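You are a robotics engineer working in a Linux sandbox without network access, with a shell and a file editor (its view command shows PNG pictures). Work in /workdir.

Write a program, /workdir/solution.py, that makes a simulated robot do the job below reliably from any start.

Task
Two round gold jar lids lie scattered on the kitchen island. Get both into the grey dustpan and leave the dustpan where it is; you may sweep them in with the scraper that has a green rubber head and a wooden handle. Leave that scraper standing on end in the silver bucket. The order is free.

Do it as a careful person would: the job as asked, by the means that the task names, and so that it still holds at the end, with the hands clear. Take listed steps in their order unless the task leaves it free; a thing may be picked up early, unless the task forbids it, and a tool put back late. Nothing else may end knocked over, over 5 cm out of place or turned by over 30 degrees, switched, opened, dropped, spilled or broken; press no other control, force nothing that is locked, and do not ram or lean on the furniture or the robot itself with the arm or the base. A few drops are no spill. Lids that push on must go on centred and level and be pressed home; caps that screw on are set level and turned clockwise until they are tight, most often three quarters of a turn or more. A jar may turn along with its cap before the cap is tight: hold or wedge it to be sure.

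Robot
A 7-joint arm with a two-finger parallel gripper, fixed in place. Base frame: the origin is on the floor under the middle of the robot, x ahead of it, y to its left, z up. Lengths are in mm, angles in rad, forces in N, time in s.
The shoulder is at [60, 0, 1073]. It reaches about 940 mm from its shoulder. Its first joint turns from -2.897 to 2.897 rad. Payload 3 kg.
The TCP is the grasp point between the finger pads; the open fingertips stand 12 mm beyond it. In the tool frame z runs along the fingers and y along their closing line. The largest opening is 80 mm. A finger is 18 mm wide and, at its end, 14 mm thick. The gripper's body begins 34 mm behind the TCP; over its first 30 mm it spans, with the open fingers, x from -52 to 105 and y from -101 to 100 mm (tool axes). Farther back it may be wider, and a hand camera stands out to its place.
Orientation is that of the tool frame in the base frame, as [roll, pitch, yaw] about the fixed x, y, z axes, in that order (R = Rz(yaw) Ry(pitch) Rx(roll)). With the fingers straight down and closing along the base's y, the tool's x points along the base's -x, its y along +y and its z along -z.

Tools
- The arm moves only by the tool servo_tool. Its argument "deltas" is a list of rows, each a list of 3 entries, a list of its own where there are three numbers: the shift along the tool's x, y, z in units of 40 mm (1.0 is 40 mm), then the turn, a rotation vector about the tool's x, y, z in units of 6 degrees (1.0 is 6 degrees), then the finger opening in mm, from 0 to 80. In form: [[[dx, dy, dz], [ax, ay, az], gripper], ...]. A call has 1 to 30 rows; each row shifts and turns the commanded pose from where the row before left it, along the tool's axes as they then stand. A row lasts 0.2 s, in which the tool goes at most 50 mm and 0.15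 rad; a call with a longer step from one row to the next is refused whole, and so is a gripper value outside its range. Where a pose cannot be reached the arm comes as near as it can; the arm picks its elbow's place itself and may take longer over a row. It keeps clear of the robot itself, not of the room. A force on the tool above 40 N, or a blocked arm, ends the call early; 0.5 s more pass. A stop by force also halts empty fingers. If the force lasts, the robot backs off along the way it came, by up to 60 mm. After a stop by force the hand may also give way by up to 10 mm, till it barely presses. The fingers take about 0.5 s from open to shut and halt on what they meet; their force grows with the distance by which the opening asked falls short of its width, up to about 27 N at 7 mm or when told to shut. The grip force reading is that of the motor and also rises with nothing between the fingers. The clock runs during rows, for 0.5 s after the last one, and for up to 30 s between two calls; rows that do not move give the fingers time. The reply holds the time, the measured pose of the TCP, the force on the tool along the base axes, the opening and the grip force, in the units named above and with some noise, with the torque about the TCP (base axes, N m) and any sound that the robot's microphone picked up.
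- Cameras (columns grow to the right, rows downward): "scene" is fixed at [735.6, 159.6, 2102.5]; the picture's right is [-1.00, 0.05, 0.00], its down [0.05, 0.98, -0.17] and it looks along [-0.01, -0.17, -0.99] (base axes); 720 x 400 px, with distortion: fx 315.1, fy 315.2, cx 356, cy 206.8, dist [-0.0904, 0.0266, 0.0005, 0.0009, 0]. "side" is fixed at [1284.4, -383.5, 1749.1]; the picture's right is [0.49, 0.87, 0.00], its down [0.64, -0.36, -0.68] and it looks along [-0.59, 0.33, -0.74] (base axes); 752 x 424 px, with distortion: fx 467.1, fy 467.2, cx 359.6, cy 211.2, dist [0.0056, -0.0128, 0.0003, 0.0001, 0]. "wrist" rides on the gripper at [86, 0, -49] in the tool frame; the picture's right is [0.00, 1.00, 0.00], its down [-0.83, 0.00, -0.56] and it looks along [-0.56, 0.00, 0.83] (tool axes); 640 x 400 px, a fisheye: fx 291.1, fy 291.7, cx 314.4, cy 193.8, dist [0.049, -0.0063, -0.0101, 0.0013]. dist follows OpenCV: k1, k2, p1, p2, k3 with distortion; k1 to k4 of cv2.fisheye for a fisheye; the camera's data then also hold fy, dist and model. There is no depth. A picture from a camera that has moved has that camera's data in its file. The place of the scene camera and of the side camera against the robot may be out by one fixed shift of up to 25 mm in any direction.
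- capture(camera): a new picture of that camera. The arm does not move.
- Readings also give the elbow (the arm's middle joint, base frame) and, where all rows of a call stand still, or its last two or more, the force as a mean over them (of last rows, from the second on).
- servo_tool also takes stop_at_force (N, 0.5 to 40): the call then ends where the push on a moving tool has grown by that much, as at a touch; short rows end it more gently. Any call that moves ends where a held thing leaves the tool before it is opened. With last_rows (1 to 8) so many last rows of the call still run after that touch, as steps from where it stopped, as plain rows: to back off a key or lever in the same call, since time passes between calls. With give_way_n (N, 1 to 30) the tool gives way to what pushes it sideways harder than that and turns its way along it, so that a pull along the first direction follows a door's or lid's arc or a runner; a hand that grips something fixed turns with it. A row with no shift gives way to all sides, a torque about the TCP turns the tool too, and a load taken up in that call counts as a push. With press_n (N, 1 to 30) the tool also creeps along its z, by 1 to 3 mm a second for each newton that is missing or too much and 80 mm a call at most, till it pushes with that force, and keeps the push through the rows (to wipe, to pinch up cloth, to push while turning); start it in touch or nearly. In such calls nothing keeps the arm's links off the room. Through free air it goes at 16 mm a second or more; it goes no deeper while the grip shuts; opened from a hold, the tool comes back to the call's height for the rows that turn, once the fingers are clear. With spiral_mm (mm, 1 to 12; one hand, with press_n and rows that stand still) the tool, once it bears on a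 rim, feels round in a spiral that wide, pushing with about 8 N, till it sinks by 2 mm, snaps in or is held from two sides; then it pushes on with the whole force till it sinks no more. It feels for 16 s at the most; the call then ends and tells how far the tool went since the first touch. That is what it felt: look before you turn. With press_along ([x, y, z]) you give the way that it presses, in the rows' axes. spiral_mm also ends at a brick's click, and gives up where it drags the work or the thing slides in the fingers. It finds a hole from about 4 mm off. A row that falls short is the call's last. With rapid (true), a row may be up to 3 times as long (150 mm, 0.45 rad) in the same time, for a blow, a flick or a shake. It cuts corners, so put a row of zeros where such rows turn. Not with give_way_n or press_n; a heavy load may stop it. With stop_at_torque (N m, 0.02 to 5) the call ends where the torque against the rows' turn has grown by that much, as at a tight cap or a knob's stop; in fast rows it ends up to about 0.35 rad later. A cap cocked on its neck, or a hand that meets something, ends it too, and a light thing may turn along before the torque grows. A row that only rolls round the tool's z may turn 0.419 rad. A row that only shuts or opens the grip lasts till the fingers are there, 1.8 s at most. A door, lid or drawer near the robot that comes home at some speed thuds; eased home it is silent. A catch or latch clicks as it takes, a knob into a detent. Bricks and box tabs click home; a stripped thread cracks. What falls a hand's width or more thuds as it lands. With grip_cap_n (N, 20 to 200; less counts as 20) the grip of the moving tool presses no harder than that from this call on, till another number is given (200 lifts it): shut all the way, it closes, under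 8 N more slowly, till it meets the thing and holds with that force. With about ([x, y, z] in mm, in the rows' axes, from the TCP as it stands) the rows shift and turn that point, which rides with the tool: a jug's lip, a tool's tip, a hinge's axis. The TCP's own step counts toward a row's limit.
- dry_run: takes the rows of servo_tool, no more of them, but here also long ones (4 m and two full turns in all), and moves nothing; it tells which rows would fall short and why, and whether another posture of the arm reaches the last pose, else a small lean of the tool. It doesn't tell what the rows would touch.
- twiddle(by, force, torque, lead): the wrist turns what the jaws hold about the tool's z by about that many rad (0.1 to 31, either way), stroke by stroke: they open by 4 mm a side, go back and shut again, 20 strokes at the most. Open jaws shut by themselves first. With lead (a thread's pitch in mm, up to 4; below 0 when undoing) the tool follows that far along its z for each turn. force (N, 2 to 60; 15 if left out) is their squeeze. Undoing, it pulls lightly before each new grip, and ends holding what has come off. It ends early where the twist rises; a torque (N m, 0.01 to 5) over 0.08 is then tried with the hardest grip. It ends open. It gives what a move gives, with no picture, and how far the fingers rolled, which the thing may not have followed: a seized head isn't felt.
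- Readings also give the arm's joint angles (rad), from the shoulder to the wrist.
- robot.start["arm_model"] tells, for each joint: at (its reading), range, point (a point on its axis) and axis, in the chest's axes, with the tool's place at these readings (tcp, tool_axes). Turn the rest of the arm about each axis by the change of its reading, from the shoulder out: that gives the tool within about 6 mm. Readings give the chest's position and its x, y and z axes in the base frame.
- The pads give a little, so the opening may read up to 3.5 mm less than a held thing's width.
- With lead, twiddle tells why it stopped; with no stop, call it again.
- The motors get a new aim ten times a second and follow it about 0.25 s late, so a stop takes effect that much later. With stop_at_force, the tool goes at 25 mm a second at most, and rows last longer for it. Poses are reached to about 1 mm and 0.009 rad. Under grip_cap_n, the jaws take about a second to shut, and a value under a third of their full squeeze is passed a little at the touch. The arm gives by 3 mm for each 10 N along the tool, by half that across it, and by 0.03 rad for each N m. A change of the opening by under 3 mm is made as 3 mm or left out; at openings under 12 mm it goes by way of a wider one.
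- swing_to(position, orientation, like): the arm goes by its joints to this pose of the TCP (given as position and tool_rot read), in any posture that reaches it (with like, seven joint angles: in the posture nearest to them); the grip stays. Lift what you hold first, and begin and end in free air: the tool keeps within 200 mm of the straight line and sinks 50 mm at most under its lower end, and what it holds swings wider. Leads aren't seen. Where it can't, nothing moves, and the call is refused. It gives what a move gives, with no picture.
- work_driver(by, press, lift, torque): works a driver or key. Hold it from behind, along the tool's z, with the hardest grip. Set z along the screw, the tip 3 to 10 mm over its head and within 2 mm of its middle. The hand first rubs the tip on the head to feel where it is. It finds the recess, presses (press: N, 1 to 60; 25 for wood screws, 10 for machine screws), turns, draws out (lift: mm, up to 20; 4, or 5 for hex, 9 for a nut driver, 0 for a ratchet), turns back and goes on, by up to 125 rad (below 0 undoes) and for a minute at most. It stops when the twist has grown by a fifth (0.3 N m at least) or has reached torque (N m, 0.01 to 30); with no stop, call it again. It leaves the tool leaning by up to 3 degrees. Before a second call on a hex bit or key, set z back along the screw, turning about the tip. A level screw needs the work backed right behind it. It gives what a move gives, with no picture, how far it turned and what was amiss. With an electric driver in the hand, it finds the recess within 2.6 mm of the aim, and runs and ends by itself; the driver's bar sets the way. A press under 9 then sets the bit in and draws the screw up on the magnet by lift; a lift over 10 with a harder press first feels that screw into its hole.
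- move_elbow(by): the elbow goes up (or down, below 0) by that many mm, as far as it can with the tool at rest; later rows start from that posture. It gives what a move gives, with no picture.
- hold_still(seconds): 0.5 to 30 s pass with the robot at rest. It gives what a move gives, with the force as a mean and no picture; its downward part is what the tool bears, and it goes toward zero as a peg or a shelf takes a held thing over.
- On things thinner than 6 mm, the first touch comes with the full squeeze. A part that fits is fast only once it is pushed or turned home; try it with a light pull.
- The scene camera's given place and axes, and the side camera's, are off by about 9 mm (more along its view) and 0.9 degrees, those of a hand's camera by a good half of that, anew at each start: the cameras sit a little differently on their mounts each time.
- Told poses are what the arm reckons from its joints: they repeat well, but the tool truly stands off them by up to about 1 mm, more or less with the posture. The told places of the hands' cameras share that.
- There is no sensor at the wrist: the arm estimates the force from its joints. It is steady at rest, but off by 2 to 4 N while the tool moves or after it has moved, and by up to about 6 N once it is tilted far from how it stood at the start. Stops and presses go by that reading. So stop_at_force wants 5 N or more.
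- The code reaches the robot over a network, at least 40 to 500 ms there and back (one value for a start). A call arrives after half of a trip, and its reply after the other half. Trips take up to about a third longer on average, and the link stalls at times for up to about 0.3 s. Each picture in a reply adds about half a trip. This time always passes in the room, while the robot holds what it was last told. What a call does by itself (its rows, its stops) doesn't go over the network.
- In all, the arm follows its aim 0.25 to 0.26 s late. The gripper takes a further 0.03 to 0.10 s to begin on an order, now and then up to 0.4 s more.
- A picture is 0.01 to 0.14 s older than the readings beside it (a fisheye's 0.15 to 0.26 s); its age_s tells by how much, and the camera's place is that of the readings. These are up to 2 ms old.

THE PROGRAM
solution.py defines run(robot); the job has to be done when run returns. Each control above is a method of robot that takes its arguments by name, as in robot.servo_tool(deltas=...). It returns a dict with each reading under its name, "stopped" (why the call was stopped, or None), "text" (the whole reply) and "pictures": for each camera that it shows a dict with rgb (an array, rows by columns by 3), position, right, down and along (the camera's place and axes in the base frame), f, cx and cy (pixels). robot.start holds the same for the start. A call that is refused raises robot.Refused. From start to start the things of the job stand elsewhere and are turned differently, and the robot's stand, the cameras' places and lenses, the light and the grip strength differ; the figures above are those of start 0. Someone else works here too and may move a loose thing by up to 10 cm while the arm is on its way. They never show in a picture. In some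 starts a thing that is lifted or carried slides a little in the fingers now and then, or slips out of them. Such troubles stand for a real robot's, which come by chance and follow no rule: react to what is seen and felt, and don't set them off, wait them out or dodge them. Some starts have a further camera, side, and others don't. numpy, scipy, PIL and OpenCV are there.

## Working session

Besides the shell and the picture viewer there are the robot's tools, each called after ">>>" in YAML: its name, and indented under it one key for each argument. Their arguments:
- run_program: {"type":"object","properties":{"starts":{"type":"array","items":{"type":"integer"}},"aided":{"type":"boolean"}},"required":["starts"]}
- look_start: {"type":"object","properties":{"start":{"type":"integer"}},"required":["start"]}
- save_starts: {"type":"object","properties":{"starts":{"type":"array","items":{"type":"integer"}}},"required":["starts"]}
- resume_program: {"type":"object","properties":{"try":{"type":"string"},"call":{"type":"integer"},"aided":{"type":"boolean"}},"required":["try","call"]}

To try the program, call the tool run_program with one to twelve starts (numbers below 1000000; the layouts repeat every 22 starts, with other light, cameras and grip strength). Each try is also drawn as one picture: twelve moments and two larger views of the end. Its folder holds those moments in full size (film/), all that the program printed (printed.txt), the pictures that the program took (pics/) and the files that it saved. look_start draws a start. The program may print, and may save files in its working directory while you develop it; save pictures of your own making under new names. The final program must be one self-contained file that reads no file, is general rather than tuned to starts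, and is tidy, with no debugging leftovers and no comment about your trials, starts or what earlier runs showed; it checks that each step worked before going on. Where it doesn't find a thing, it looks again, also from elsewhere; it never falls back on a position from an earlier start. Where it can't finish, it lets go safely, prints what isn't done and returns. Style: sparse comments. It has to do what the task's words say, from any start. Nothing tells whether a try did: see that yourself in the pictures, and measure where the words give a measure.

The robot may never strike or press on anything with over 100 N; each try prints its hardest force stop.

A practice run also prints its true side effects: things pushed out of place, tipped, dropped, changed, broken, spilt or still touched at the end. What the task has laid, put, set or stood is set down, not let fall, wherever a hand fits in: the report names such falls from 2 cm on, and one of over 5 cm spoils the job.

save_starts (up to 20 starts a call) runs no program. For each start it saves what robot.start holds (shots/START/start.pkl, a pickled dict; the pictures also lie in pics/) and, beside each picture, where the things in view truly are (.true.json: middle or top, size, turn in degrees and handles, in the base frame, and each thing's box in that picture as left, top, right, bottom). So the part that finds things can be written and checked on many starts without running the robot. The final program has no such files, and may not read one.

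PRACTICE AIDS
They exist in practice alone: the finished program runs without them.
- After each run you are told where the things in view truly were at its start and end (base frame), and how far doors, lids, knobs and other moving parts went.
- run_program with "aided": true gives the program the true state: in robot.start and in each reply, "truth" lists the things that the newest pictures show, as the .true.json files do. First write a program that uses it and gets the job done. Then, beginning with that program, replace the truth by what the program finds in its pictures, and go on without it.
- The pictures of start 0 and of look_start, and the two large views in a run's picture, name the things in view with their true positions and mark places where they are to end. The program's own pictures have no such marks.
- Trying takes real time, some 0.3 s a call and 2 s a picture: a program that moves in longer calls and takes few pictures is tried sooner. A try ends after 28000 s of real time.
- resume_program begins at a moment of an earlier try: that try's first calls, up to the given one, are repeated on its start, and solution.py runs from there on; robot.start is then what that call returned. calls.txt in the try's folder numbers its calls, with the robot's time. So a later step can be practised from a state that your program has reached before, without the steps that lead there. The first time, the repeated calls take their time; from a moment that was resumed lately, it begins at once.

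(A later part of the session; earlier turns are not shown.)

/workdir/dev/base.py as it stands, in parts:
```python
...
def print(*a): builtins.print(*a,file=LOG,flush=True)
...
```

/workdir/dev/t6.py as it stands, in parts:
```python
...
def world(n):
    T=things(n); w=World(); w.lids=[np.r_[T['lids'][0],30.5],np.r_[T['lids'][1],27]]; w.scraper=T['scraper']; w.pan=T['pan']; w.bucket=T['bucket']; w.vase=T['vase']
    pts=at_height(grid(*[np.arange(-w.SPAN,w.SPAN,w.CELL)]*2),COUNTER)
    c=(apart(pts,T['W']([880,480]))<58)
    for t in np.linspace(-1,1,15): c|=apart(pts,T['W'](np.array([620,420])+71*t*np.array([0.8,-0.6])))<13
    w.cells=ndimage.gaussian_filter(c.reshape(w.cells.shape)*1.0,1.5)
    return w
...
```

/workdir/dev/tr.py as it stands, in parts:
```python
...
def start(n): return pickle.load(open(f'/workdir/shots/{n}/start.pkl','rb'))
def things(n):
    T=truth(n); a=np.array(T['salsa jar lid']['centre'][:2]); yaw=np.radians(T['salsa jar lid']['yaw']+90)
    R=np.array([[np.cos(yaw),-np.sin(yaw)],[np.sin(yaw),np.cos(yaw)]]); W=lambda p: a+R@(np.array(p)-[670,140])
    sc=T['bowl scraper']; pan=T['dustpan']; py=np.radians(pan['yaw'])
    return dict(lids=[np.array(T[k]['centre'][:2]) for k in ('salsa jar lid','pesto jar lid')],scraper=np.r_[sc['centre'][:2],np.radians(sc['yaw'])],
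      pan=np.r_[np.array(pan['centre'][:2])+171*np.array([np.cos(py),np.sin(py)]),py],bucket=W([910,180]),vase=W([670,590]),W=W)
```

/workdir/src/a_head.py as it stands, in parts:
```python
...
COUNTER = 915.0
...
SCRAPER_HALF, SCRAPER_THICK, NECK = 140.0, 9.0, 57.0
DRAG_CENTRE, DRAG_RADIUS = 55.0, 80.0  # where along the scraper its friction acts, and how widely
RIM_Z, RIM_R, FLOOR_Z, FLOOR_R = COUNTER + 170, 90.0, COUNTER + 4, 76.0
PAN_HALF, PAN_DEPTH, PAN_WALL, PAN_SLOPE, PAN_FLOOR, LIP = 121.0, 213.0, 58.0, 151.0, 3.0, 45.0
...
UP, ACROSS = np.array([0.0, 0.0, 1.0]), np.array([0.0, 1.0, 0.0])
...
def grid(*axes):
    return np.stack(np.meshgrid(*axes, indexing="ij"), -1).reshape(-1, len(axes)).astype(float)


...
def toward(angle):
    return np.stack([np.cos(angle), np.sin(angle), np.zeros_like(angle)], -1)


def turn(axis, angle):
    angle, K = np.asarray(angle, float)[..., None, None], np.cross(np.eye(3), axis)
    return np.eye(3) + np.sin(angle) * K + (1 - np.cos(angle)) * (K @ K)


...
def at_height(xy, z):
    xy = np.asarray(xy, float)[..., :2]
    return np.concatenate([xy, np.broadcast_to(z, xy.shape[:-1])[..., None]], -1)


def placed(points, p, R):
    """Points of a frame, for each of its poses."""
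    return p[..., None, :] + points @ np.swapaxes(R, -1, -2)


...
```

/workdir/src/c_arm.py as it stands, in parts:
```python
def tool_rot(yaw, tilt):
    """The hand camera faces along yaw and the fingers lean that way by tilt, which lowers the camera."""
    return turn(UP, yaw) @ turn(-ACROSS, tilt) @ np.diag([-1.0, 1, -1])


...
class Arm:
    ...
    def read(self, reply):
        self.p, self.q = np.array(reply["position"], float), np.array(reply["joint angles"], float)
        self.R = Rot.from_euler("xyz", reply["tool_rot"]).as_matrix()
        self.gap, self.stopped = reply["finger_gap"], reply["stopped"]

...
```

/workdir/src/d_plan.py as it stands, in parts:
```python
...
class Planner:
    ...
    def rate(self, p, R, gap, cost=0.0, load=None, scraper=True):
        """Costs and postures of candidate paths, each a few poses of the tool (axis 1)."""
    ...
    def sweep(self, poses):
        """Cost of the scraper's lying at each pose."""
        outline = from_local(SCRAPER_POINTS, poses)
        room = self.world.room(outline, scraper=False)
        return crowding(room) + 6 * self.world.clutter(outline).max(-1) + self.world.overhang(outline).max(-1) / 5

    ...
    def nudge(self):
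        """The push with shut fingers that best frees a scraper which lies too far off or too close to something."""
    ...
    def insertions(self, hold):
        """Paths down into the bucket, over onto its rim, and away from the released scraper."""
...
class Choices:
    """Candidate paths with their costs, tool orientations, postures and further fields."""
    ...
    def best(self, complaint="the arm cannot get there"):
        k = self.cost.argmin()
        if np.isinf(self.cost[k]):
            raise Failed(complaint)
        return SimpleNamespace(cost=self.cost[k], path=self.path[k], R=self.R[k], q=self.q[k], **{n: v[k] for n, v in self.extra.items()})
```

```bash
cd /workdir; cat src/d_plan.py
```

```text
def outside(*beyond):
    """Distance from a solid, given how far a point lies beyond each of its faces."""
    return np.sqrt(sum(np.maximum(b, 0) ** 2 for b in beyond)) + np.minimum(np.max(beyond, 0), 0)


def crowding(room, scale=12.0):
    """Cost of the spare distances along the last axis; infinite where one is used up."""
    return np.where(room < 0, np.inf, 2 * np.exp(-np.maximum(room, 0) / scale)).sum(-1)


def scraper_width(along):
    return np.where(along < NECK, 17, np.interp(along, (NECK, 133), (37, 53)))


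def tip_depth(tilt):
    """How far the fingertips reach below the TCP."""
    return 12 * np.cos(tilt) + 8 * np.abs(np.sin(tilt))


SCRAPER_POINTS = np.array([[x, side * scraper_width(x) / 2, 0] for x in np.linspace(-140, 140, 15) for side in (-1, 1)])


class World:
    """What is known of the things on the counter."""
    CELL, SPAN = 5, 1200

    def __init__(self):
        self.lids = []
        self.scraper = self.head = self.pan = self.bucket = self.vase = None
        self.cells = np.zeros((2 * self.SPAN // self.CELL,) * 2)

    def map_clutter(self, views):
        points = at_height(grid(*[np.arange(-self.SPAN, self.SPAN, self.CELL)] * 2), COUNTER + 4)
        least = np.fmin.reduce([view.sample(ndimage.maximum_filter(view.clutter(), 3), points) for view in views])
        cells = np.nan_to_num(least, nan=0.5).reshape(self.cells.shape)
        if self.scraper is not None:
            cells[self.from_scraper(points).reshape(cells.shape) < 18] = 0
        self.cells = ndimage.gaussian_filter(ndimage.maximum_filter(cells, 3), 1.5)

    def clutter(self, points):
        i, j = np.moveaxis(np.clip((points[..., :2] + self.SPAN) / self.CELL + 0.5, 0, len(self.cells) - 1).astype(int), -1, 0)
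        return self.cells[i, j]

    def overhang(self, points):
        """How far points lie outside the part of the counter that the standing things span."""
        corners = [at_height(place, 0) + FLOOR_R * toward(np.arange(8) * np.pi / 4) for place in (self.bucket, self.vase) if place is not None]
        corners += [from_local(grid((0, -PAN_DEPTH), (-PAN_HALF, PAN_HALF), (0,)), self.pan)] if self.pan is not None else []
        if len(corners) < 2:
            return np.zeros(points.shape[:-1])
        sides = ConvexHull(np.concatenate(corners)[:, :2]).equations
        return np.maximum((points[..., :2] @ sides[:, :2].T + sides[:, 2]).max(-1), 0)

    def in_pan(self, lid):
        x, y, _ = to_local(at_height(lid, COUNTER), self.pan)
        return -PAN_DEPTH < x < -LIP - lid[2] + 6 and abs(y) < PAN_HALF

    def from_scraper(self, points):
        x, y, z = np.moveaxis(to_local(points, self.scraper), -1, 0)
        head = outside(NECK - x, x - SCRAPER_HALF, np.abs(y) - scraper_width(np.maximum(x, NECK)) / 2, z - SCRAPER_THICK)
        return np.minimum(head, outside(np.abs(x) - SCRAPER_HALF, np.abs(y) - 8.5, z - SCRAPER_THICK))

    def room(self, points, radius=0.0, scraper=True):
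        """For each set of points (last but one axis), the spare distance to each thing."""
        z = points[..., 2]
        gaps = [np.full(z.shape, 500.0)]
        gaps += [outside(apart(points, lid) - lid[2], z - COUNTER - LID_HEIGHT - PAN_FLOOR) - 4 for lid in self.lids]
        if scraper and self.scraper is not None:
            gaps.append(self.from_scraper(points) - 4)
        if self.head is not None:
            gaps.append(np.linalg.norm(points - self.head, axis=-1) - 60)
        if self.bucket is not None:
            gaps.append(outside(apart(points, self.bucket) - np.interp(z, (COUNTER, RIM_Z), (FLOOR_R, RIM_R)), z - RIM_Z) - 8)
        if self.vase is not None:
            r = apart(points, self.vase)
            (low, high), (stem, crown) = PLANT_Z, PLANT_R
            under = ((r - stem) * (high - low) - (z - low) * (crown - stem)) / np.hypot(high - low, crown - stem)
            gaps.append(np.minimum(r - stem, np.maximum(under, r - crown)) - 10)
        if self.pan is not None:
            x, y, h = np.moveaxis(to_local(points, self.pan), -1, 0)
            sides = outside(np.abs(np.abs(y) - PAN_HALF - 5) - 12, x, -PAN_DEPTH - x, h - PAN_WALL * ramp(-x, 0, PAN_SLOPE))
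            back = outside(np.abs(x + PAN_DEPTH) - 16, np.abs(y) - PAN_HALF, h - PAN_WALL)
            handle = outside(np.abs(x + PAN_DEPTH + 65) - 65, np.abs(y) - 15, h - PAN_WALL - 7)
            gaps.append(np.min([sides, back, handle], 0) - 3)
        return np.stack([(gap - radius).min(-1) for gap in gaps], -1)


class Planner:
    """Chooses grasps, places and routes that the arm reaches and that keep clear of the things."""
    HOVER, CARRY, DETOUR = 65.0, 35.0, 4.0

    def __init__(self, chain, world):
        self.chain, self.world = chain, world

    def arm_room(self, q):
        balls, radii = self.chain.links(q)
        low = np.where(apart(balls, self.chain.shoulder) > 200, balls[..., 2] - radii, np.inf)
        stools = low[:, :5] - STOOL_TOP + np.maximum(150 - self.world.overhang(balls[:, :5]), 0) / 2
        return np.c_[self.world.room(balls, radii), stools.min(1), low.min(1) - COUNTER - 30]

    def rate(self, p, R, gap, cost=0.0, load=None, scraper=True):
        """Costs and postures of candidate paths, each a few poses of the tool (axis 1)."""
        R = np.broadcast_to(R[:, None] if R.ndim == 3 else R, p.shape + (3,))
        hand = placed(np.vstack([PALM, finger_points(gap)] + ([] if load is None else [load])), p, R)
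        cost = cost + crowding(hand[:, :, :len(PALM), 2].min((1, 2))[:, None] - COUNTER - 4)
        hand = hand.reshape(len(p), -1, 3)
        cost = cost + crowding(self.world.room(hand, scraper=scraper))
        q = np.zeros(p.shape[:2] + (7,))
        for k in range(p.shape[1]):
            live = np.flatnonzero(np.isfinite(cost))
            if len(live):
                q[live, k], reached = self.chain.solve(p[live, k], R[live, k], q[live, k - 1] if k else None)
                spare = np.c_[q[live, k] - self.chain.limits[0], self.chain.limits[1] - q[live, k], q[live, k, 3] - 0.52]
                strain = crowding(spare - 0.04, 0.12) + crowding(self.arm_room(q[live, k]))
                cost[live] += np.where(reached, strain / p.shape[1], np.inf)
        return cost, q

    def landing(self, p, R):
        """Cost of whatever lies under the lowest parts of the open hand."""
        hand = placed(np.r_[PALM, finger_points(OPEN)], p, R)
        return 2 * (self.world.clutter(hand) * ramp(hand[..., 2], COUNTER + 26, COUNTER + 14)).max(-1)

    def route(self, start, goal, gap, load=None):
        """Postures that lead from start to goal, by way of raised and drawn-in ones where needed."""
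        ends = np.array([start, goal])
        p, R, _, _ = self.chain.forward(ends)
        nodes = [ends]
        for lift, inward in ((35, 0), (80, 0), (80, 100), (170, 0), (170, 100), (270, 60), (270, 180), (380, 160), (0, 170)):
            q, reached = self.chain.solve(p + lift * UP - inward * toward(self.chain.bearing(p)), R, ends)
            nodes.append(q[reached])
        nodes = np.concatenate(nodes)
        blends = np.random.default_rng(0).integers(len(nodes), size=(10, 2))
        nodes = np.r_[nodes, nodes[blends].mean(1)]

        i, j = np.triu_indices(len(nodes), 1)
        q = np.linspace(nodes[i], nodes[j], 20, axis=1).reshape(-1, 7)
        p, R, _, _ = self.chain.forward(q)
        hand = placed(np.vstack([PALM, finger_points(gap)] + ([] if load is None else [load])), p, R)
        room = np.c_[self.world.room(hand), self.arm_room(q), hand[..., 2].min(1) - COUNTER - 10]
        danger = 4 * np.exp(-np.maximum(room, -30) / 18).sum(1)
        if load is not None:
            middle = placed(load, p, R).mean(1)
            danger += self.world.overhang(middle) / 20 + (middle[:, 2] - COUNTER) / 100
        room = room.reshape(len(i), 20, -1)
        allowed = np.minimum(np.minimum(room[0, 0], room[0, -1]) - 3, 0)
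        length = np.linalg.norm((nodes[i] - nodes[j]) * [1, 1, 1, 0.8, 0.4, 0.4, 0.2], axis=1)
        usable = (room >= allowed).all((1, 2))
        costs = np.zeros((len(nodes),) * 2)
        costs[i, j] = usable * (0.15 + length * (1 + danger.reshape(len(i), -1).mean(1)))
        total, previous = dijkstra(costs, directed=False, indices=1, return_predecessors=True)
        if np.isinf(total[0]):
            raise Failed("there is no clear way for the arm")
        way = [0]
        while way[-1] != 1:
            way.append(previous[way[-1]])
        return nodes[way]

    def lid_grasps(self, lid):
        yaw, tilt = grid(np.arange(24) * np.pi / 12, (0, -0.2, -0.4, -0.6, -0.75, 0.25)).T
        R = tool_rot(yaw, tilt)
        p = at_height(lid[:2] - (R @ PINCH)[:, :2], COUNTER + 4.5 + tip_depth(tilt))
        path = p[:, None] + np.outer((self.HOVER, self.CARRY, 0), UP)
        cost, q = self.rate(path, R, OPEN, self.landing(p, R) + 1.5 * np.abs(tilt))
        return Choices(cost, path, R, q, yaw=yaw, tilt=tilt)

    def lid_places(self, radius, tilt, height):
        """Ways in through the pan's mouth and down onto its floor; height is that of the TCP over the lid's foot."""
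        pan = self.world.pan
        x, y, yaw = grid((-95, -115, -135, -155), np.arange(-66, 67, 22), pan[2] + np.arange(16) * np.pi / 8).T
        R = tool_rot(yaw, tilt)
        spots = np.stack([np.c_[np.full(len(x), 20), y, np.full(len(x), self.CARRY)], np.c_[x / 2, y, np.full(len(x), self.CARRY)],
                          np.c_[x, y, np.full(len(x), self.CARRY)], np.c_[x, y, np.full(len(x), PAN_FLOOR)]], 1)
        path = from_local(spots.reshape(-1, 3), pan).reshape(spots.shape) + height * UP - ((R @ PINCH) * [1, 1, 0])[:, None]
        rim = radius * toward(np.arange(12) * np.pi / 6)
        load = (rim - height * UP) @ tool_rot(0, tilt) + (tool_rot(0, tilt) @ PINCH * [1, 1, 0]) @ tool_rot(0, tilt)
        cost = ((x + 130) / 35) ** 2 + ((np.abs(y) - 44) / 35) ** 2 + 0.6 * (1 + np.cos(yaw - pan[2]))
        cost, q = self.rate(path, R, 2 * radius + 12, cost, load)
        return Choices(cost, path, R, q, yaw=yaw)

    def lid_move(self, lid):
        """The grasp from which the lid is also set down best, as the fingers keep their tilt."""
        grasps = self.lid_grasps(lid)
        for tilt in np.unique(grasps.extra["tilt"][np.isfinite(grasps.cost)]):
            places = self.lid_places(lid[2], tilt, 4.5 + tip_depth(tilt))
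            same = grasps.extra["tilt"] == tilt
            twist = np.abs(grasps.q[same, 0, 6, None] - places.q[:, 0, 6])
            grasps.cost[same] += (places.cost + 0.3 * twist).min(1)
        return grasps.best("no way to take the lid to the dustpan")

    def pinches(self, poses, along, flip, tilt, cost=0.0):
        """Paths down to where the open fingers stand on the counter, either side of that point of the scraper."""
        R = tool_rot(poses[..., 2] + flip, tilt)
        p = at_height(at_height(poses, 0) + along[:, None] * toward(poses[..., 2]) - R @ PINCH, COUNTER + 1 + tip_depth(tilt))
        path = p[:, None] + np.outer((self.HOVER, self.CARRY, 0), UP)
        cost, q = self.rate(path, R, OPEN, cost + self.landing(p, R), scraper=False)
        return Choices(cost, path, R, q, along=along, flip=np.broadcast_to(flip, len(p)), tilt=tilt)

    def head_grasps(self, poses):
        """For each pose, grasps by the head with the handle pointing away from the camera."""
        k, along, tilt = grid(np.arange(len(poses)), (100, 112), (0.2, 0.35, 0.5)).T
        return self.pinches(poses[k.astype(int)], along, np.pi, tilt, (along - 100) / 24 + ((tilt - 0.3) / 0.2) ** 2)

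    def any_grasps(self, poses):
        """For each pose, grasps that serve to lay the scraper elsewhere."""
        k, along, flip, tilt = grid(np.arange(len(poses)), (115, 90, 35, 5, -25), (0, np.pi), (-0.8, -0.6, -0.4, -0.2, 0, 0.25, 0.45)).T
        return self.pinches(poses[k.astype(int)], along, flip, tilt, self.DETOUR + np.abs(along - 50) / 50 + np.abs(tilt))

    def sweep(self, poses):
        """Cost of the scraper's lying at each pose."""
        outline = from_local(SCRAPER_POINTS, poses)
        room = self.world.room(outline, scraper=False)
        return crowding(room) + 6 * self.world.clutter(outline).max(-1) + self.world.overhang(outline).max(-1) / 5

    def rests(self, pose, grasp):
        """Bare places on the counter where the held scraper can be laid and then taken by its head."""
        reach, bearing = grid(np.arange(480, 830, 30), self.chain.bearing(pose) + np.arange(-14, 15) * 0.045).T
        heads = with_turns((self.chain.shoulder + reach[:, None] * toward(bearing))[:, :2], 24)
        poses = heads - 105 * toward(heads[:, 2])
        cost = self.sweep(poses) + apart(poses, pose) / 300 + np.abs(wrap(poses[:, 2] - pose[2])) / 3
        cost += np.abs(wrap(poses[:, 2] + np.pi - self.chain.bearing(heads))) / 2
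        keep = np.argsort(cost)[:600]
        poses, same = poses[keep], np.ones(len(keep))
        cost = cost[keep] + 1.5 * self.head_grasps(poses).cost.reshape(len(poses), -1).min(1)
        return self.pinches(poses, grasp.along * same, grasp.flip, grasp.tilt * same, cost)

    def nudge(self):
        """The push with shut fingers that best frees a scraper which lies too far off or too close to something."""
        pose = self.world.scraper
        along, side, slant, length = grid((120, 90, 65, 40, 10), (-1, 1), (-0.5, 0, 0.5), (50, 80, 110, 140)).T
        contact = from_local(np.c_[along, side * scraper_width(along) / 2, 0 * along], pose)
        ahead = toward(pose[2] - side * np.pi / 2 + slant)
        poses, value = np.tile(pose, (len(along), 1)), self.DETOUR + length / 100 + np.abs(slant)
        lever = along - DRAG_CENTRE
        for step in range(1, 6):
            shift = ahead * length[:, None] / 5
            twist = np.cross(toward(poses[:, 2]), shift)[:, 2] * lever / (lever ** 2 + DRAG_RADIUS ** 2)
            poses = poses + shift + along[:, None] * (toward(poses[:, 2]) - toward(poses[:, 2] + twist)) + twist[:, None] * UP
            value += self.sweep(poses) / 3 if step > 1 else 0
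        value += np.min([grasps(poses).cost.reshape(len(poses), -1).min(1) for grasps in (self.head_grasps, self.any_grasps)], 0)

        yaw, tilt, roll = grid(np.arange(18) * np.pi / 9, np.arange(-0.8, 0.5, 0.2), np.arange(-2, 3) * 0.22).T
        R = tool_rot(yaw, tilt) @ turn(np.array([1.0, 0, 0]), roll)
        tips = placed(grid((-9, 9), (-14, 14), (12,)), np.zeros(3), R)
        best = None
        for k in np.argsort(value)[:60]:
            if np.isinf(value[k]) or best and value[k] > best.cost:
                break
            away = side[k] * toward(pose[2] + np.pi / 2)
            start = at_height(contact[k] - tips.mean(1) + 30 * away, COUNTER + 1.5 - tips[..., 2].min(1))
            end = start - 14 * away + length[k] * ahead[k]
            path = np.stack([start + 50 * UP, start, (start + end) / 2, end, end + 50 * UP], 1)
            cost = value[k] + np.abs(tilt) + 2 * np.abs(roll) + crowding(self.world.room(placed(finger_points(0), start, R)))
            cost, q = self.rate(path, R, 0, cost, scraper=False)
            if cost.min() < (best.cost if best else np.inf):
                best = Choices(cost, path, R, q).best()
        return best

    def insertions(self, hold):
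        """Paths down into the bucket, over onto its rim, and away from the released scraper."""
        bucket = self.world.bucket
        rest = np.arctan2(RIM_R - 23, RIM_Z - FLOOR_Z)
        aside, entry, lean = grid(np.arange(-9, 10) * 0.17, (0, 0.12, 0.24), rest * np.array([1, 0.75, 0.5, 0.25, 0, -0.75, -1])).T
        yaw = self.chain.bearing(bucket) + np.pi + aside
        leans = np.c_[entry, entry, entry, lean, lean, lean]
        up = np.tan(leans)[..., None] * toward(yaw)[:, None] + UP
        floor = at_height(bucket, FLOOR_Z) + 8 * np.sign(lean)[:, None] * toward(yaw)
        foot = floor[:, None] + np.array([RIM_Z - FLOOR_Z + 35, 110, 18, 18, 0, 80])[:, None] * up
        R = tool_rot(yaw[:, None], hold[2] - np.pi / 2 - leans)
        path = foot - R @ in_hand(np.array([-SCRAPER_HALF, 0, 0]), hold)
        cost, q = self.rate(path, R, OPEN, 8 * (1 - np.abs(lean) / rest) + 2 * entry + np.abs(aside) / 2)
        return Choices(cost, path, R, q)


def held_as(pose, p, R):
    """The hold (see in_hand) on a scraper that lies at this pose, with its head toward the camera."""
    x, _, z = (at_height(pose, COUNTER + SCRAPER_THICK / 2) - p) @ R
    ahead = toward(pose[2]) @ R
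    return np.array([x, z, np.arctan2(-ahead[2], ahead[0])])


class Choices:
    """Candidate paths with their costs, tool orientations, postures and further fields."""

    def __init__(self, cost, path, R, q, **extra):
        self.cost, self.path, self.R, self.q, self.extra = cost, path, R, q, extra

    def best(self, complaint="the arm cannot get there"):
        k = self.cost.argmin()
        if np.isinf(self.cost[k]):
            raise Failed(complaint)
        return SimpleNamespace(cost=self.cost[k], path=self.path[k], R=self.R[k], q=self.q[k], **{n: v[k] for n, v in self.extra.items()})
```

```bash
cd /workdir; cat dev/ld.py dev/tr.py dev/t6.py dev/t8.py dev/mp.py dev/lay.py; cat solution.py | head -80; ls runs; ls shots/0; ls shots/0/pics; cat shots/0/pics/000_scene.true.json | head -80
```

```text
import glob,pickle,sys,json
sys.path.insert(0,'/workdir/dev')
for f in sorted(glob.glob('/workdir/src/*.py')): exec(compile(open(f).read(),f,'exec'))
np.set_printoptions(suppress=True,precision=2,linewidth=200)
from tr import things,start,truth
A0=np.array([[0,1,0],[-0.8274,0,-0.5616],[-0.5616,0,0.8274]]); C0=np.array([85.8,0,-48.6])
def toolof(pic):
    A=View(pic).axes; R=A.T@A0; u,_,vt=np.linalg.svd(R); R=u@vt
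    return np.array(pic['position'])-R@C0,R
def wrists(n):
    return [r['pictures']['wrist'] for t,c,r in pickle.load(open(f'/workdir/runs/005_start{n}/log.pkl','rb')) if c=='wrist']
def wview(p,shift,gap=80):
    tcp,R=toolof(p); v=View(p,R@shift)
    for side in (1,-1):
        c=np.r_[grid((-13,12),(gap/2-2,gap/2+17),(13,)),grid((-15,15),(gap/2+2,gap/2+32),(-20,)),grid((-15,15),(gap/2+2,gap/2+32),(-36,))]*[1,side,1]
        v.hide(tcp+c@R.T)
    v.hide(tcp+grid((-40,36),np.linspace(-100,100,9),(-32,))@R.T)
    return v
def calib(n):
    return np.median([camera_shift(p,*toolof(p))[0] for p in wrists(n)[:3]],0)
wrap=lambda a:(a+np.pi)%(2*np.pi)-np.pi
import pickle,json,glob,numpy as np
np.set_printoptions(suppress=True,precision=1,linewidth=200)
def truth(n):
    T={}
    for f in glob.glob(f'/workdir/shots/{n}/pics/*.true.json'):
        d=json.load(open(f))
        for t in d['things']:
            if 'centre' in t or t['name'] not in T: T[t['name']]=t
    return T
def start(n): return pickle.load(open(f'/workdir/shots/{n}/start.pkl','rb'))
def things(n):
    T=truth(n); a=np.array(T['salsa jar lid']['centre'][:2]); yaw=np.radians(T['salsa jar lid']['yaw']+90)
    R=np.array([[np.cos(yaw),-np.sin(yaw)],[np.sin(yaw),np.cos(yaw)]]); W=lambda p: a+R@(np.array(p)-[670,140])
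    sc=T['bowl scraper']; pan=T['dustpan']; py=np.radians(pan['yaw'])
    return dict(lids=[np.array(T[k]['centre'][:2]) for k in ('salsa jar lid','pesto jar lid')],scraper=np.r_[sc['centre'][:2],np.radians(sc['yaw'])],
      pan=np.r_[np.array(pan['centre'][:2])+171*np.array([np.cos(py),np.sin(py)]),py],bucket=W([910,180]),vase=W([670,590]),W=W)
from ld import *
def world(n):
    T=things(n); w=World(); w.lids=[np.r_[T['lids'][0],30.5],np.r_[T['lids'][1],27]]; w.scraper=T['scraper']; w.pan=T['pan']; w.bucket=T['bucket']; w.vase=T['vase']
    pts=at_height(grid(*[np.arange(-w.SPAN,w.SPAN,w.CELL)]*2),COUNTER)
    c=(apart(pts,T['W']([880,480]))<58)
    for t in np.linspace(-1,1,15): c|=apart(pts,T['W'](np.array([620,420])+71*t*np.array([0.8,-0.6])))<13
    w.cells=ndimage.gaussian_filter(c.reshape(w.cells.shape)*1.0,1.5)
    return w
D=lambda a:np.degrees(a).round().astype(int)
if __name__=='__main__':
  for n in map(int,sys.argv[1:]):
    w=world(n); P=Planner(Chain(start(n)),w); t0=time.time(); out='%d '%n
    try:
        for k in range(2):
            g=P.lid_move(w.lids[0]); lid=w.lids.pop(0); pl=P.lid_places(lid[2],g.tilt,g.path[-1,2]-COUNTER).best('x')
            c=pl.path[-1]+pl.R@PINCH; w.lids.append(np.r_[c[:2],lid[2]]); out+='L c%.1f t%d %s| '%(g.cost,D(g.tilt),to_local(c,w.pan)[:2].round())
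        for it in range(4):
            G=P.head_grasps(w.scraper[None]); A=P.any_grasps(w.scraper[None]); N=P.nudge() if min(G.cost.min(),A.cost.min())>8 else None
            c=[G.cost.min(),A.cost.min(),N.cost if N else np.inf]; out+=' %s '%np.round(c,1)
            if np.argmin(c)==0: break
            if np.argmin(c)==1:
                r=A.best(); pose=w.scraper; w.scraper=None; pl=P.rests(pose,r).best('no place'); c_=pl.path[-1]+pl.R@PINCH; yaw=np.arctan2(-pl.R[0,1],pl.R[1,1])-r.flip
                w.scraper=np.r_[(c_-r.along*toward(yaw))[:2],yaw]; out+='RELAY s%d flip%d t%d to c%.1f d%d turn%d |'%(r.along,D(r.flip),D(r.tilt),pl.cost,apart(w.scraper,pose),D(wrap(yaw-pose[2])))
            else:
                out+='NUDGE %s->%s z%s '%(to_local(N.path[1],w.scraper).round(),to_local(N.path[3],w.scraper).round()[:2],(N.R[:,2]@turn(UP,w.scraper[2])).round(1)); raise Failed('')
        g=G.best('no head'); out+='H s%d t%d '%(g.along,D(g.tilt))
        hold=held_as(w.scraper,g.path[-1],g.R); I=P.insertions(hold+[0,0,0.08]).best('no ins'); up=I.R@in_hand(np.array([1.,0,0]),np.r_[0,0,hold[2]+0.08])
        _='I c%.1f leans %s head%d q%s'%(I.cost,D(np.arccos(up[[0,4],2])),D(wrap(np.arctan2(I.R[4][1,2],I.R[4][0,2])-P.chain.bearing(w.bucket))),I.q[4].round(1))
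    except Failed as e: out+=' FAILED '+str(e)
    print(out,'%.0fs'%(time.time()-t0),flush=True)
from t6 import *
yaw, tilt, roll = grid(np.arange(24) * np.pi / 12, np.arange(-0.9, 0.51, 0.1), np.arange(-5, 6) * 0.11).T
R = tool_rot(yaw, tilt) @ turn(np.array([1.0, 0, 0]), roll)
tips = placed(grid((-9, 9), (-14, 14), (12,)), np.zeros(3), R)
for n,spots in ((0,[(65,49),(40,38),(40,28),(10,38),(-20,30),(100,0),(40,0),(165,-10)]),(7,[(120,-55),(90,-50),(65,-45),(40,-35),(100,0)]),(6,[(120,-55),(90,-50),(100,0),(125,0)]),(8,[(40,35),(10,35),(70,45),(90,0)])):
    w=world(n); w.lids=[]; P=Planner(Chain(start(n)),w)
    for s in spots:
        p=at_height(from_local(np.array([[*s,0.]]),w.scraper)[0]-tips.mean(1),COUNTER+1.5-tips[...,2].min(1))
        q,ok=P.chain.solve(p,R); hand=placed(np.r_[PALM,finger_points(0)],p,R)
        M=np.c_[w.room(hand,scraper=False)[:,1:3],P.arm_room(q)[:,[2,3,5,6]],hand[:,:len(PALM),2].min(1)-COUNTER-4]
        m=np.where(ok&(q[:,3]>0.56),M.min(1),-999); k=m.argmax()
        print(n,s,'best',m[k].round(),'hand(b,pl) arm(b,pl,stool,low) palm',M[k].round(),'yaw',D(wrap(yaw[k])),'tilt',D(tilt[k]),'roll',D(roll[k]),'q4 %.2f'%q[k,3],'n>0',(m>0).sum())
import sys,glob,cv2,numpy as np
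d=sys.argv[1]; out=sys.argv[2]; cols=int(sys.argv[3]); sc=float(sys.argv[4]); ids=sys.argv[5:]
fs=sorted(glob.glob(d+'/pics/*.png')) if not ids else [f for i in ids for f in sorted(glob.glob(f'{d}/pics/{int(i):03d}_*.png'))]
ims=[]
for f in fs:
    im=cv2.resize(cv2.imread(f),(int(640*sc),int(400*sc)),interpolation=cv2.INTER_AREA if sc<1 else cv2.INTER_CUBIC); cv2.putText(im,f.split('/')[-1][:3],(5,22),0,0.7,(0,255,255),2); ims.append(im)
while len(ims)%cols: ims.append(ims[0]*0)
cv2.imwrite(out,np.vstack([np.hstack(ims[k:k+cols]) for k in range(0,len(ims),cols)]))
import pickle,json,glob,numpy as np,cv2
out=[]
for i in range(22):
    t={}
    for f in sorted(glob.glob(f'shots/{i}/pics/*.true.json')):
        for th in json.load(open(f))['things']: t.setdefault(th['name'],th)
    a=np.array(t['salsa jar lid']['centre'][:2]); yaw=np.radians(t['salsa jar lid']['yaw']+90)
    R=np.array([[np.cos(yaw),np.sin(yaw)],[-np.sin(yaw),np.cos(yaw)]])
    T=lambda p: R@(np.array(p[:2])-a)+[670,140]
    sc=t['bowl scraper']; y=np.radians(sc['yaw']); d=np.array([np.cos(y),np.sin(y)])
    c=np.array(sc['centre'][:2]); sh=np.array([60,0])
    print(i,'shoulder',T(sh).round(),'baseyaw',round(-np.degrees(yaw)),'pan',T(t['dustpan']['centre']).round(),'scr',T(c).round(),round((sc['yaw']-np.degrees(yaw)+180)%360-180),'r head end/ handle end',np.linalg.norm(c+140*d-sh).round(),np.linalg.norm(c-140*d-sh).round())
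import numpy as np, cv2, pickle, time, os
from scipy.spatial.transform import Rotation as Rot
np.set_printoptions(suppress=True,precision=2,linewidth=200)
SH=np.array([60.,0,1073])
def tool_rot(heading,tilt=0.,spin=0.):
    """fingers lean by tilt toward heading; camera behind when spin=0"""
    R0=np.diag([-1.,1,-1])
    return Rot.from_euler('z',heading).as_matrix()@Rot.from_euler('y',-tilt).as_matrix()@R0@Rot.from_euler('z',spin).as_matrix()
LOG=open('log.txt','w')
import builtins
def print(*a): builtins.print(*a,file=LOG,flush=True)
class Arm:
    def __init__(s,robot):
        s.r=robot; s.last=robot.start; s.gap=80.; s.log=[]; s.ap,s.aR=s.p,s.R
    @property
    def p(s): return np.array(s.last['position'],float)
    @property
    def R(s): return Rot.from_euler('xyz',s.last['tool_rot']).as_matrix()
    def note(s,tag,rep):
        s.last=rep
        print(tag,'t',rep['time_s'],'p',rep['position'],'F',rep['force'],'T',rep['ft_torque'],'gap',rep['finger_gap'],rep['gripper_force'],'q',rep['joint angles'],'el',rep['elbow'],'stop',rep['stopped'],list(rep.get('pictures',{})))
        return rep
    def rows(s,p,R,step=40,turn=0.12,gap=None):
        p0,R0=s.ap,s.aR
        rv=Rot.from_matrix(R0.T@R).as_rotvec()
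        n=max(1,int(np.ceil(max(np.linalg.norm(p-p0)/step,np.linalg.norm(rv)/turn))))
        out=[]
        for k in range(n):
            Rk=R0@Rot.from_rotvec(rv*k/n).as_matrix()
            out.append([(Rk.T@(p-p0)/n/40).tolist(),(np.degrees(rv)/n/6).tolist(),s.gap if gap is None else gap])
        return out
    def move(s,p,R=None,step=40,turn=0.12,**kw):
        p=np.array(p,float); R=s.aR if R is None else R
        rows=s.rows(p,R,step,turn)
        for k in range(0,len(rows),30):
            rep=s.note('move',s.r.servo_tool(deltas=rows[k:k+30],**kw))
            if rep['stopped']: break
        if rep['stopped']:
            d=p-s.ap; t=np.clip((s.p-s.ap)@d/max(d@d,1e-9),0,1); s.aR=s.aR@Rot.from_rotvec(t*Rot.from_matrix(s.aR.T@R).as_rotvec()).as_matrix(); s.ap=s.ap+t*d
        else: s.ap,s.aR=p,R
        print('   err',s.p-p,np.degrees(Rot.from_matrix(s.R@R.T).as_rotvec()))
        return rep
    def grip(s,g,n=1,**kw):
        s.gap=g
        return s.note('grip',s.r.servo_tool(deltas=[[[0,0,0],[0,0,0],g]]*n,**kw))
    def shot(s,cam='wrist',tag=''):
        rep=s.r.capture(camera=cam); s.log.append((tag,cam,dict(rep))); return rep
    def save(s,name='log.pkl'): pickle.dump(s.log,open(name,'wb'))
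class Chain:
    def __init__(self, start):
        model = start["arm_model"]
        axes, origin = np.array(start["chest axes"]), np.array(start["chest position"])
        self.at, self.range = np.array(model["at"]), np.array(model["range"])
        self.points = origin + np.array(model["point"] + [model["tcp"]]) @ axes
        self.axes = np.array(model["axis"]) @ axes
        self.axes /= np.linalg.norm(self.axes, axis=1, keepdims=True)
        self.tool = Rot.from_matrix((np.array(model["tool_axes"]) @ axes).T).as_matrix()
        self.shoulder = self.points[0]

    def forward(self, q):
        R, t = np.tile(np.eye(3), (len(q), 1, 1)), np.zeros((len(q), 3))
        points, axes = [], []
        for j in range(7):
            points.append(R @ self.points[j] + t)
            axes.append(R @ self.axes[j])
            R = R @ Rot.from_rotvec(np.outer(q[:, j] - self.at[j], self.axes[j])).as_matrix()
            t = points[j] - R @ self.points[j]
        return R @ self.points[7] + t, R @ self.tool, np.stack(points, 1), np.stack(axes, 1)

    def solve(self, p, R, q, steps=25, tidy=0.):
        q = np.array(np.broadcast_to(q, (len(p), 7)))
        for k in range(steps):
            tcp, now, points, axes = self.forward(q)
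            err = np.c_[(p - tcp) / 400, Rot.from_matrix(R @ now.transpose(0, 2, 1)).as_rotvec()]
            J = np.concatenate([np.cross(axes, tcp[:, None] - points) / 400, axes], 2)
            pull = np.zeros_like(q)
            if k < steps - 6: pull[:,2] = -tidy * q[:,2]
            rest = err - np.einsum("nji,nj->ni", J, pull)
            step = pull + (J @ np.linalg.solve(J.transpose(0, 2, 1) @ J + 1e-3 * np.eye(6), rest[..., None]))[..., 0]
            step *= np.minimum(1, 0.5 / (np.abs(step).max(1, keepdims=True) + 1e-9))
003_start1
004_start7
005_start0
005_start1
005_start13
005_start17
005_start3
005_start6
005_start7
005_start8
006_start1
006_start4
pics
start.pkl
000_scene.json
000_scene.png
000_scene.true.json
000_side.json
000_side.png
000_side.true.json
000_wrist.json
000_wrist.png
000_wrist.true.json
{"time_s": 0.0, "things": [{"name": "salsa jar lid", "centre": [740.0, 30.0, 922.0], "size": [61.0, 61.0, 15.0], "yaw": 180.0, "tilt": 0, "foot_top_z": [915.0, 930.0], "box": [339, 219, 355, 235]}, {"name": "dustpan", "centre": [850.0, 318.0, 947.0], "size": [343.0, 245.0, 64.0], "yaw": -90.0, "tilt": 0, "foot_top_z": [915.0, 979.0], "handles": [[850.0, 436.0, 964.0]], "box": [284, 258, 356, 362]}, {"name": "pesto jar lid", "centre": [830.0, -20.0, 922.0], "size": [54.0, 54.0, 15.0], "yaw": 180.0, "tilt": 0, "foot_top_z": [915.0, 930.0], "box": [314, 208, 330, 222]}, {"name": "bowl scraper", "centre": [940.0, -101.0, 919.0], "size": [280.0, 53.0, 9.0], "yaw": 180.0, "tilt": 0, "foot_top_z": [915.0, 924.0], "box": [255, 187, 329, 201]}, {"name": "ice bucket", "top": [780.0, -210.0, 919.0], "size": [107.0, 107.0], "yaw": 180.0}]}
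```

View /workdir/start0/pics/000_side.png

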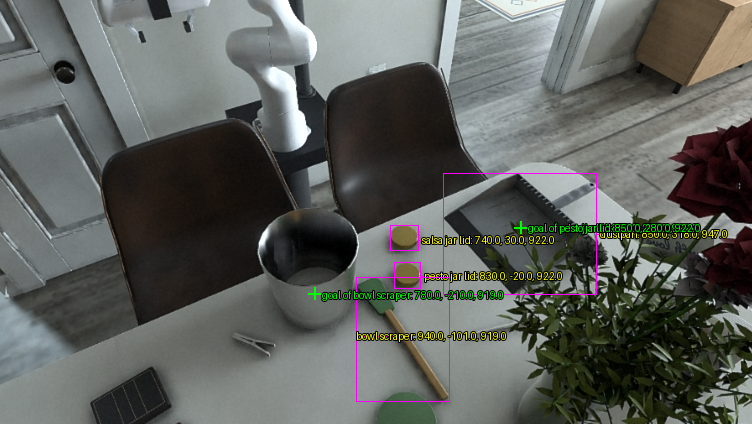

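View /workdir/start0/pics/000_scene.png

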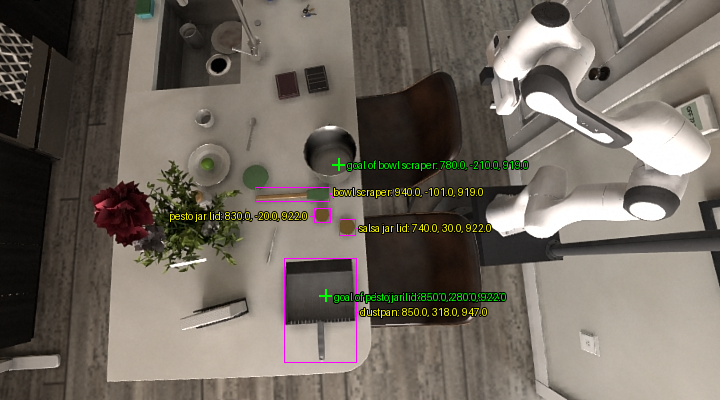

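```bash
cd /workdir; python dev/lay.py; python - <<'E'
import sys; sys.path.insert(0,'dev')
from tr import *
for n in (0,6,7,8,16,18):
    T=things(n); print(n,{k:(np.round(v,2) if k!='W' else None) for k,v in T.items() if k!='W'})
s=start(0); print(s.keys()); print(s['text'][:1500])
E
```

```text
0 shoulder [ 700. -540.] baseyaw -270 pan [382. 250.] scr [801. 340.] -90 r head end/ handle end 747.0 1025.0
1 shoulder [60.  0.] baseyaw 0 pan [382. 250.] scr [815. 333.] -177 r head end/ handle end 696.0 957.0
2 shoulder [60.  0.] baseyaw 0 pan [382. 250.] scr [851. 348.] 176 r head end/ handle end 743.0 990.0
3 shoulder [60.  0.] baseyaw 0 pan [382. 250.] scr [801. 340.] -90 r head end/ handle end 768.0 883.0
4 shoulder [60.  0.] baseyaw 0 pan [382. 250.] scr [809. 335.] -5 r head end/ handle end 945.0 701.0
5 shoulder [ 60. -50.] baseyaw 0 pan [382. 250.] scr [783. 340.] 175 r head end/ handle end 709.0 942.0
6 shoulder [ 42. -42.] baseyaw -45 pan [382. 250.] scr [913. 355.] 167 r head end/ handle end 851.0 1072.0
7 shoulder [60. 50.] baseyaw 0 pan [302. 370.] scr [914. 376.] -178 r head end/ handle end 783.0 1048.0
8 shoulder [ 700. -540.] baseyaw -270 pan [382. 250.] scr [710. 320.] -1 r head end/ handle end 871.0 872.0
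9 shoulder [ 60. -50.] baseyaw 0 pan [382. 250.] scr [711. 342.] -180 r head end/ handle end 644.0 883.0
10 shoulder [60.  0.] baseyaw 0 pan [382. 250.] scr [819. 327.] 178 r head end/ handle end 702.0 955.0
11 shoulder [60. 50.] baseyaw 0 pan [382. 250.] scr [833. 327.] -173 r head end/ handle end 685.0 958.0
12 shoulder [ 42. -42.] baseyaw -45 pan [382. 250.] scr [746. 339.] -179 r head end/ handle end 679.0 927.0
13 shoulder [60.  0.] baseyaw 0 pan [382. 250.] scr [760. 321.] -175 r head end/ handle end 640.0 903.0
14 shoulder [ 700. -540.] baseyaw -270 pan [382. 250.] scr [801. 340.] -90 r head end/ handle end 747.0 1025.0
15 shoulder [ 700. -540.] baseyaw 90 pan [382. 250.] scr [801. 340.] -90 r head end/ handle end 747.0 1025.0
16 shoulder [60.  0.] baseyaw 0 pan [382. 250.] scr [855. 358.] 167 r head end/ handle end 765.0 987.0
17 shoulder [ 700. -540.] baseyaw 90 pan [382. 250.] scr [801. 340.] -90 r head end/ handle end 747.0 1025.0
18 shoulder [60.  0.] baseyaw 0 pan [382. 250.] scr [853. 348.] 168 r head end/ handle end 757.0 983.0
19 shoulder [60.  0.] baseyaw 0 pan [382. 250.] scr [791. 341.] -180 r head end/ handle end 682.0 935.0
20 shoulder [60. 50.] baseyaw 0 pan [382. 250.] scr [745. 346.] 5 r head end/ handle end 880.0 615.0
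21 shoulder [60.  0.] baseyaw 0 pan [382. 250.] scr [801. 340.] -90 r head end/ handle end 768.0 883.0
0 {'lids': array([[740.,  30.],
       [830., -20.]]), 'scraper': array([ 940. , -101. ,    3.1]), 'pan': array([850. , 147. ,  -1.6]), 'bucket': array([ 780., -210.]), 'vase': array([1190.,   30.])}
6 {'lids': array([[375., 573.],
       [346., 672.]]), 'scraper': array([395. , 897. ,  -2.6]), 'pan': array([213.9, 567.9,   0.8]), 'bucket': array([516.4, 771. ]), 'vase': array([ 56.8, 891.2])}
7 {'lids': array([[670.,  90.],
       [720., 180.]]), 'scraper': array([914. , 326. ,  -3.1]), 'pan': array([473., 317.,  -0.]), 'bucket': array([910., 130.]), 'vase': array([670., 540.])}
8 {'lids': array([[740.,  30.],
       [830., -20.]]), 'scraper': array([920. , -10. ,  -1.6]), 'pan': array([850. , 147. ,  -1.6]), 'bucket': array([ 780., -210.]), 'vase': array([1190.,   30.])}
16 {'lids': array([[670., 140.],
       [720., 230.]]), 'scraper': array([855. , 358. ,   2.9]), 'pan': array([553., 250.,   0.]), 'bucket': array([910., 180.]), 'vase': array([670., 590.])}
18 {'lids': array([[670., 140.],
       [720., 230.]]), 'scraper': array([853. , 348. ,   2.9]), 'pan': array([553., 250.,   0.]), 'bucket': array([910., 180.]), 'vase': array([670., 590.])}
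dict_keys(['stopped', 'text', 'time_s', 'position', 'tool_rot', 'force', 'ft_torque', 'finger_gap', 'gripper_force', 'joint angles', 'elbow', 'chest position', 'chest axes', 'pictures', 'arm_model'])
time_s: 0.0
position: [309.9, -291.5, 1298.6]
tool_rot: [3.141, 0.0, -3.141]
force: [0.0, 0.0, 0.0]
ft_torque: [0.0, 0.0, 0.0]
finger_gap: 80.0
gripper_force: 0.1
joint angles: [-0.401, -0.536, -0.316, 1.979, -0.161, 1.676, -0.693]
elbow: [-37.0, 13.0, 1385.0]
chest position: [-0.1, -0.0, 1072.9]
chest axes: [[1.0, -0.0004, 0.0], [0.0004, 1.0, 0.0], [0.0, 0.0, 1.0]]
```

```bash
cd /workdir; python - <<'E'
import cv2,numpy as np
ims=[]
for n in (6,7,8,16,18,2):
    import json
    im=cv2.imread(f'shots/{n}/pics/000_scene.png')
    d=json.load(open(f'shots/{n}/pics/000_scene.true.json'))
    b=[t['box'] for t in d['things'] if t['name']=='bowl scraper'][0]
    cx,cy=(b[0]+b[2])//2,(b[1]+b[3])//2
    im=cv2.copyMakeBorder(im,200,200,200,200,0)
    c=im[cy+200-110:cy+200+110,cx+200-130:cx+200+130]
    c=cv2.resize(c,None,fx=1.6,fy=1.6,interpolation=cv2.INTER_CUBIC); cv2.putText(c,str(n),(5,25),0,0.9,(0,255,255),2); ims.append(c)
cv2.imwrite('pics/hard.png',np.vstack([np.hstack(ims[:3]),np.hstack(ims[3:])]))
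E
```

```text
(no output)
```

View /workdir/pics/hard.png

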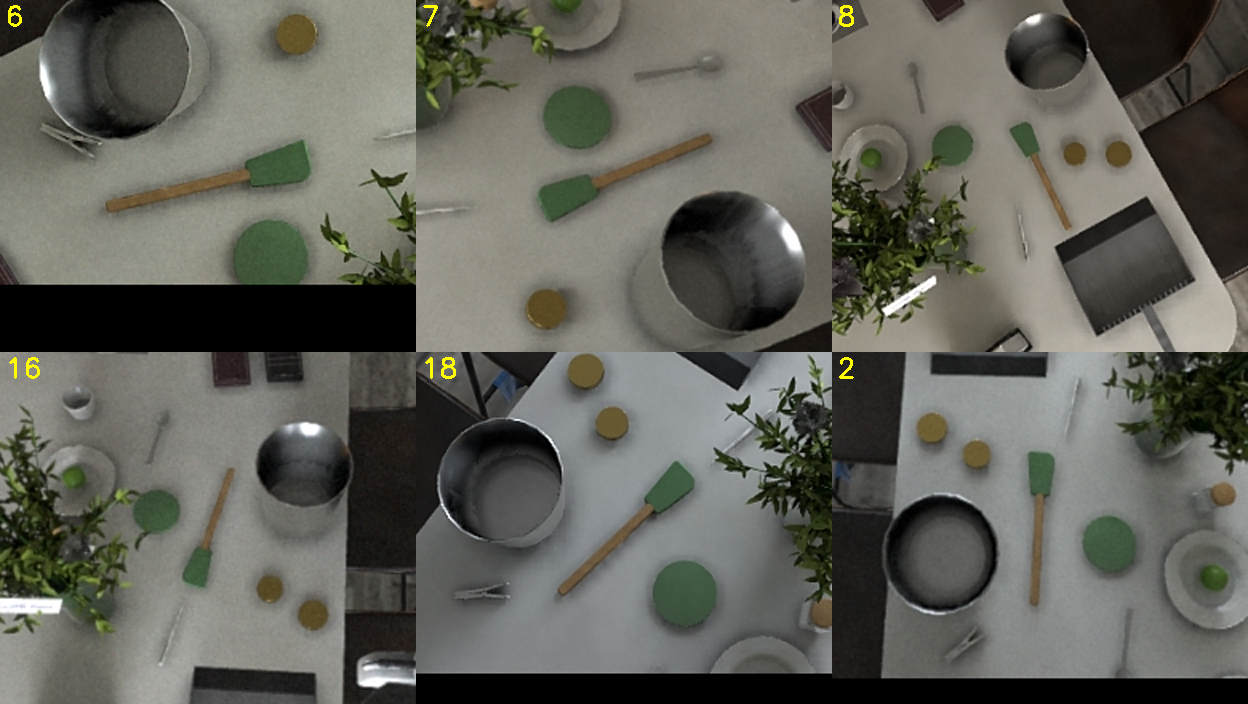

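```bash
cd /workdir; cp src/d_plan.py dev/d_plan_nudge.bak; python - <<'E'
s=open('src/d_plan.py').read()
a=s.index('    def nudge(self):'); b=s.index('    def insertions(self, hold):')
new='''    def drags(self):
        """Paths on which the shut fingers press on the scraper and draw it to where it can be grasped."""
        pose = self.world.scraper
        way, length = grid(np.arange(24) * np.pi / 12, (40, 65, 90, 120, 150)).T
        shifts = length[:, None] * toward(way)
        value = self.DETOUR + length / 100 + sum(self.sweep(pose + part * shifts) for part in (0.4, 0.7, 1, 1)) / 3
        value += np.min([grasps(pose + shifts).cost.reshape(len(shifts), -1).min(1) for grasps in (self.head_grasps, self.any_grasps)], 0)

        along, yaw, tilt, roll = grid((115, 80, 30, -10), np.arange(18) * np.pi / 9, np.arange(-0.8, 0.5, 0.2), np.arange(-2, 3) * 0.15).T
        R = tool_rot(yaw, tilt) @ turn(np.array([1.0, 0, 0]), roll)
        tips = placed(grid((-9, 9), (-14, 14), (12,)), np.zeros(3), R)
        depth = -tips[..., 2]
        weight = np.exp((depth - depth.max(1, keepdims=True)) / 1.5)
        contact = (tips * weight[..., None]).sum(1) / weight.sum(1, keepdims=True)
        p = at_height(at_height(pose, 0) + along[:, None] * toward(pose[2]) - contact, COUNTER + SCRAPER_THICK + depth.max(1))
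        lean = np.abs(tilt) + 3 * np.abs(roll)
        first = self.rate(p[:, None], R, 0, lean, scraper=False)[0]

        k, j = grid(np.argsort(first)[:60], np.argsort(value)[:25]).astype(int).T
        path = p[k, None] + np.array([0, 0, 0.5, 1, 1])[:, None] * shifts[j, None] + np.outer((50, 0, 0, 0, 50), UP)
        cost, q = self.rate(path, R[k], 0, value[j] + lean[k], scraper=False)
        return Choices(cost, path, R[k], q, along=along[k])

'''
s=s[:a]+new+s[b:]
open('src/d_plan.py','w').write(s)
s=open('src/a_head.py').read()
s=s.replace('DRAG_CENTRE, DRAG_RADIUS = 55.0, 80.0  # where along the scraper its friction acts, and how widely\n','')
open('src/a_head.py','w').write(s)
s=open('dev/t6.py').read()
s=s.replace("N=P.nudge() if min(G.cost.min(),A.cost.min())>8 else None","N=P.drags() if min(G.cost.min(),A.cost.min())>8 else None").replace("N.cost if N else","N.cost.min() if N else")
a=s.index("                out+='NUDGE"); b=s.index("\n",a)
s=s[:a]+"                N=N.best('no drag'); sh=N.path[3]-N.path[1]; out+='DRAG s%d %s z%s y%s '%(N.along,(sh@turn(UP,w.scraper[2])).round()[:2],(N.R[:,2]@turn(UP,w.scraper[2])).round(1),(N.R[:,1]@turn(UP,w.scraper[2])).round(1)); w.scraper=w.scraper+sh"+s[b:]
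open('dev/t6.py','w').write(s)
E
cd dev; (python t6.py 0 6 7 8 > o1.txt &  python t6.py 16 18 2 4 > o2.txt; wait); cat o1.txt o2.txt
```

```text
0 L c3.3 t0 [-115.  -44.]| L c6.9 t-23 [-95.  44.]|  [inf inf 11.] DRAG s80 [  60. -104.] z[-0.1  0.7 -0.7] y[1.  0.2 0. ]  [0.9 5.  inf] H s100 t11  4s
6 L c3.1 t0 [-115.   44.]| L c4.4 t0 [-115.  -44.]|  [ inf  inf 21.7] DRAG s115 [132.  70.] z[-0.4 -0.4 -0.8] y[-0.7  0.7  0. ]  [6.4 6.  inf] RELAY s35 flip0 t-11 to c1.1 d26 turn28 | [0.4 4.7 inf] H s100 t20  5s
7 L c3.3 t0 [-115.  -44.]| L c4.6 t14 [-115.   44.]|  [ inf  inf 18.3] DRAG s115 [132.  70.] z[-0.5 -0.2 -0.8] y[-0.3  1.   0. ]  [0.5 5.  inf] H s100 t20  5s
8 L c3.3 t0 [-115.  -44.]| L c7.1 t-23 [-95.  44.]|  [ inf  inf 10.7] DRAG s-10 [-44. -79.] z[-0.   0.4 -0.9] y[1. 0. 0.]  [inf 4.6 inf] RELAY s35 flip0 t0 to c2.0 d34 turn-119 | [0.4 4.5 inf] H s100 t11  6s
16 L c3.1 t14 [-115.   22.]| L c5.1 t14 [-155.  -44.]|  [ inf  inf 13.7] DRAG s115 [132.  70.] z[ 0.2 -0.5 -0.8] y[-0.9 -0.4  0. ]  [2.6 6.2 inf] H s100 t11  5s
18 L c3.1 t14 [-115.   22.]| L c5.1 t14 [-155.  -44.]|  [ inf  inf 11.8] DRAG s80 [134.  68.] z[-0.5 -0.3 -0.8] y[-0.5  0.8  0. ]  [1.2 5.6 inf] H s100 t11  4s
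2 L c3.1 t14 [-115.   22.]| L c5.1 t14 [-155.  -44.]|  [ inf 10.1  9.6] DRAG s115 [124.  84.] z[-0.3 -0.3 -0.9] y[ 0.7 -0.7  0. ]  [0.4 4.4 inf] H s100 t11  5s
4 L c3.1 t14 [-115.   22.]| L c5.1 t14 [-155.  -44.]|  [ inf  8.1 12.1] RELAY s5 flip180 t-23 to c3.3 d153 turn-160 | [0.6 4.4 inf] H s100 t11  6s
```

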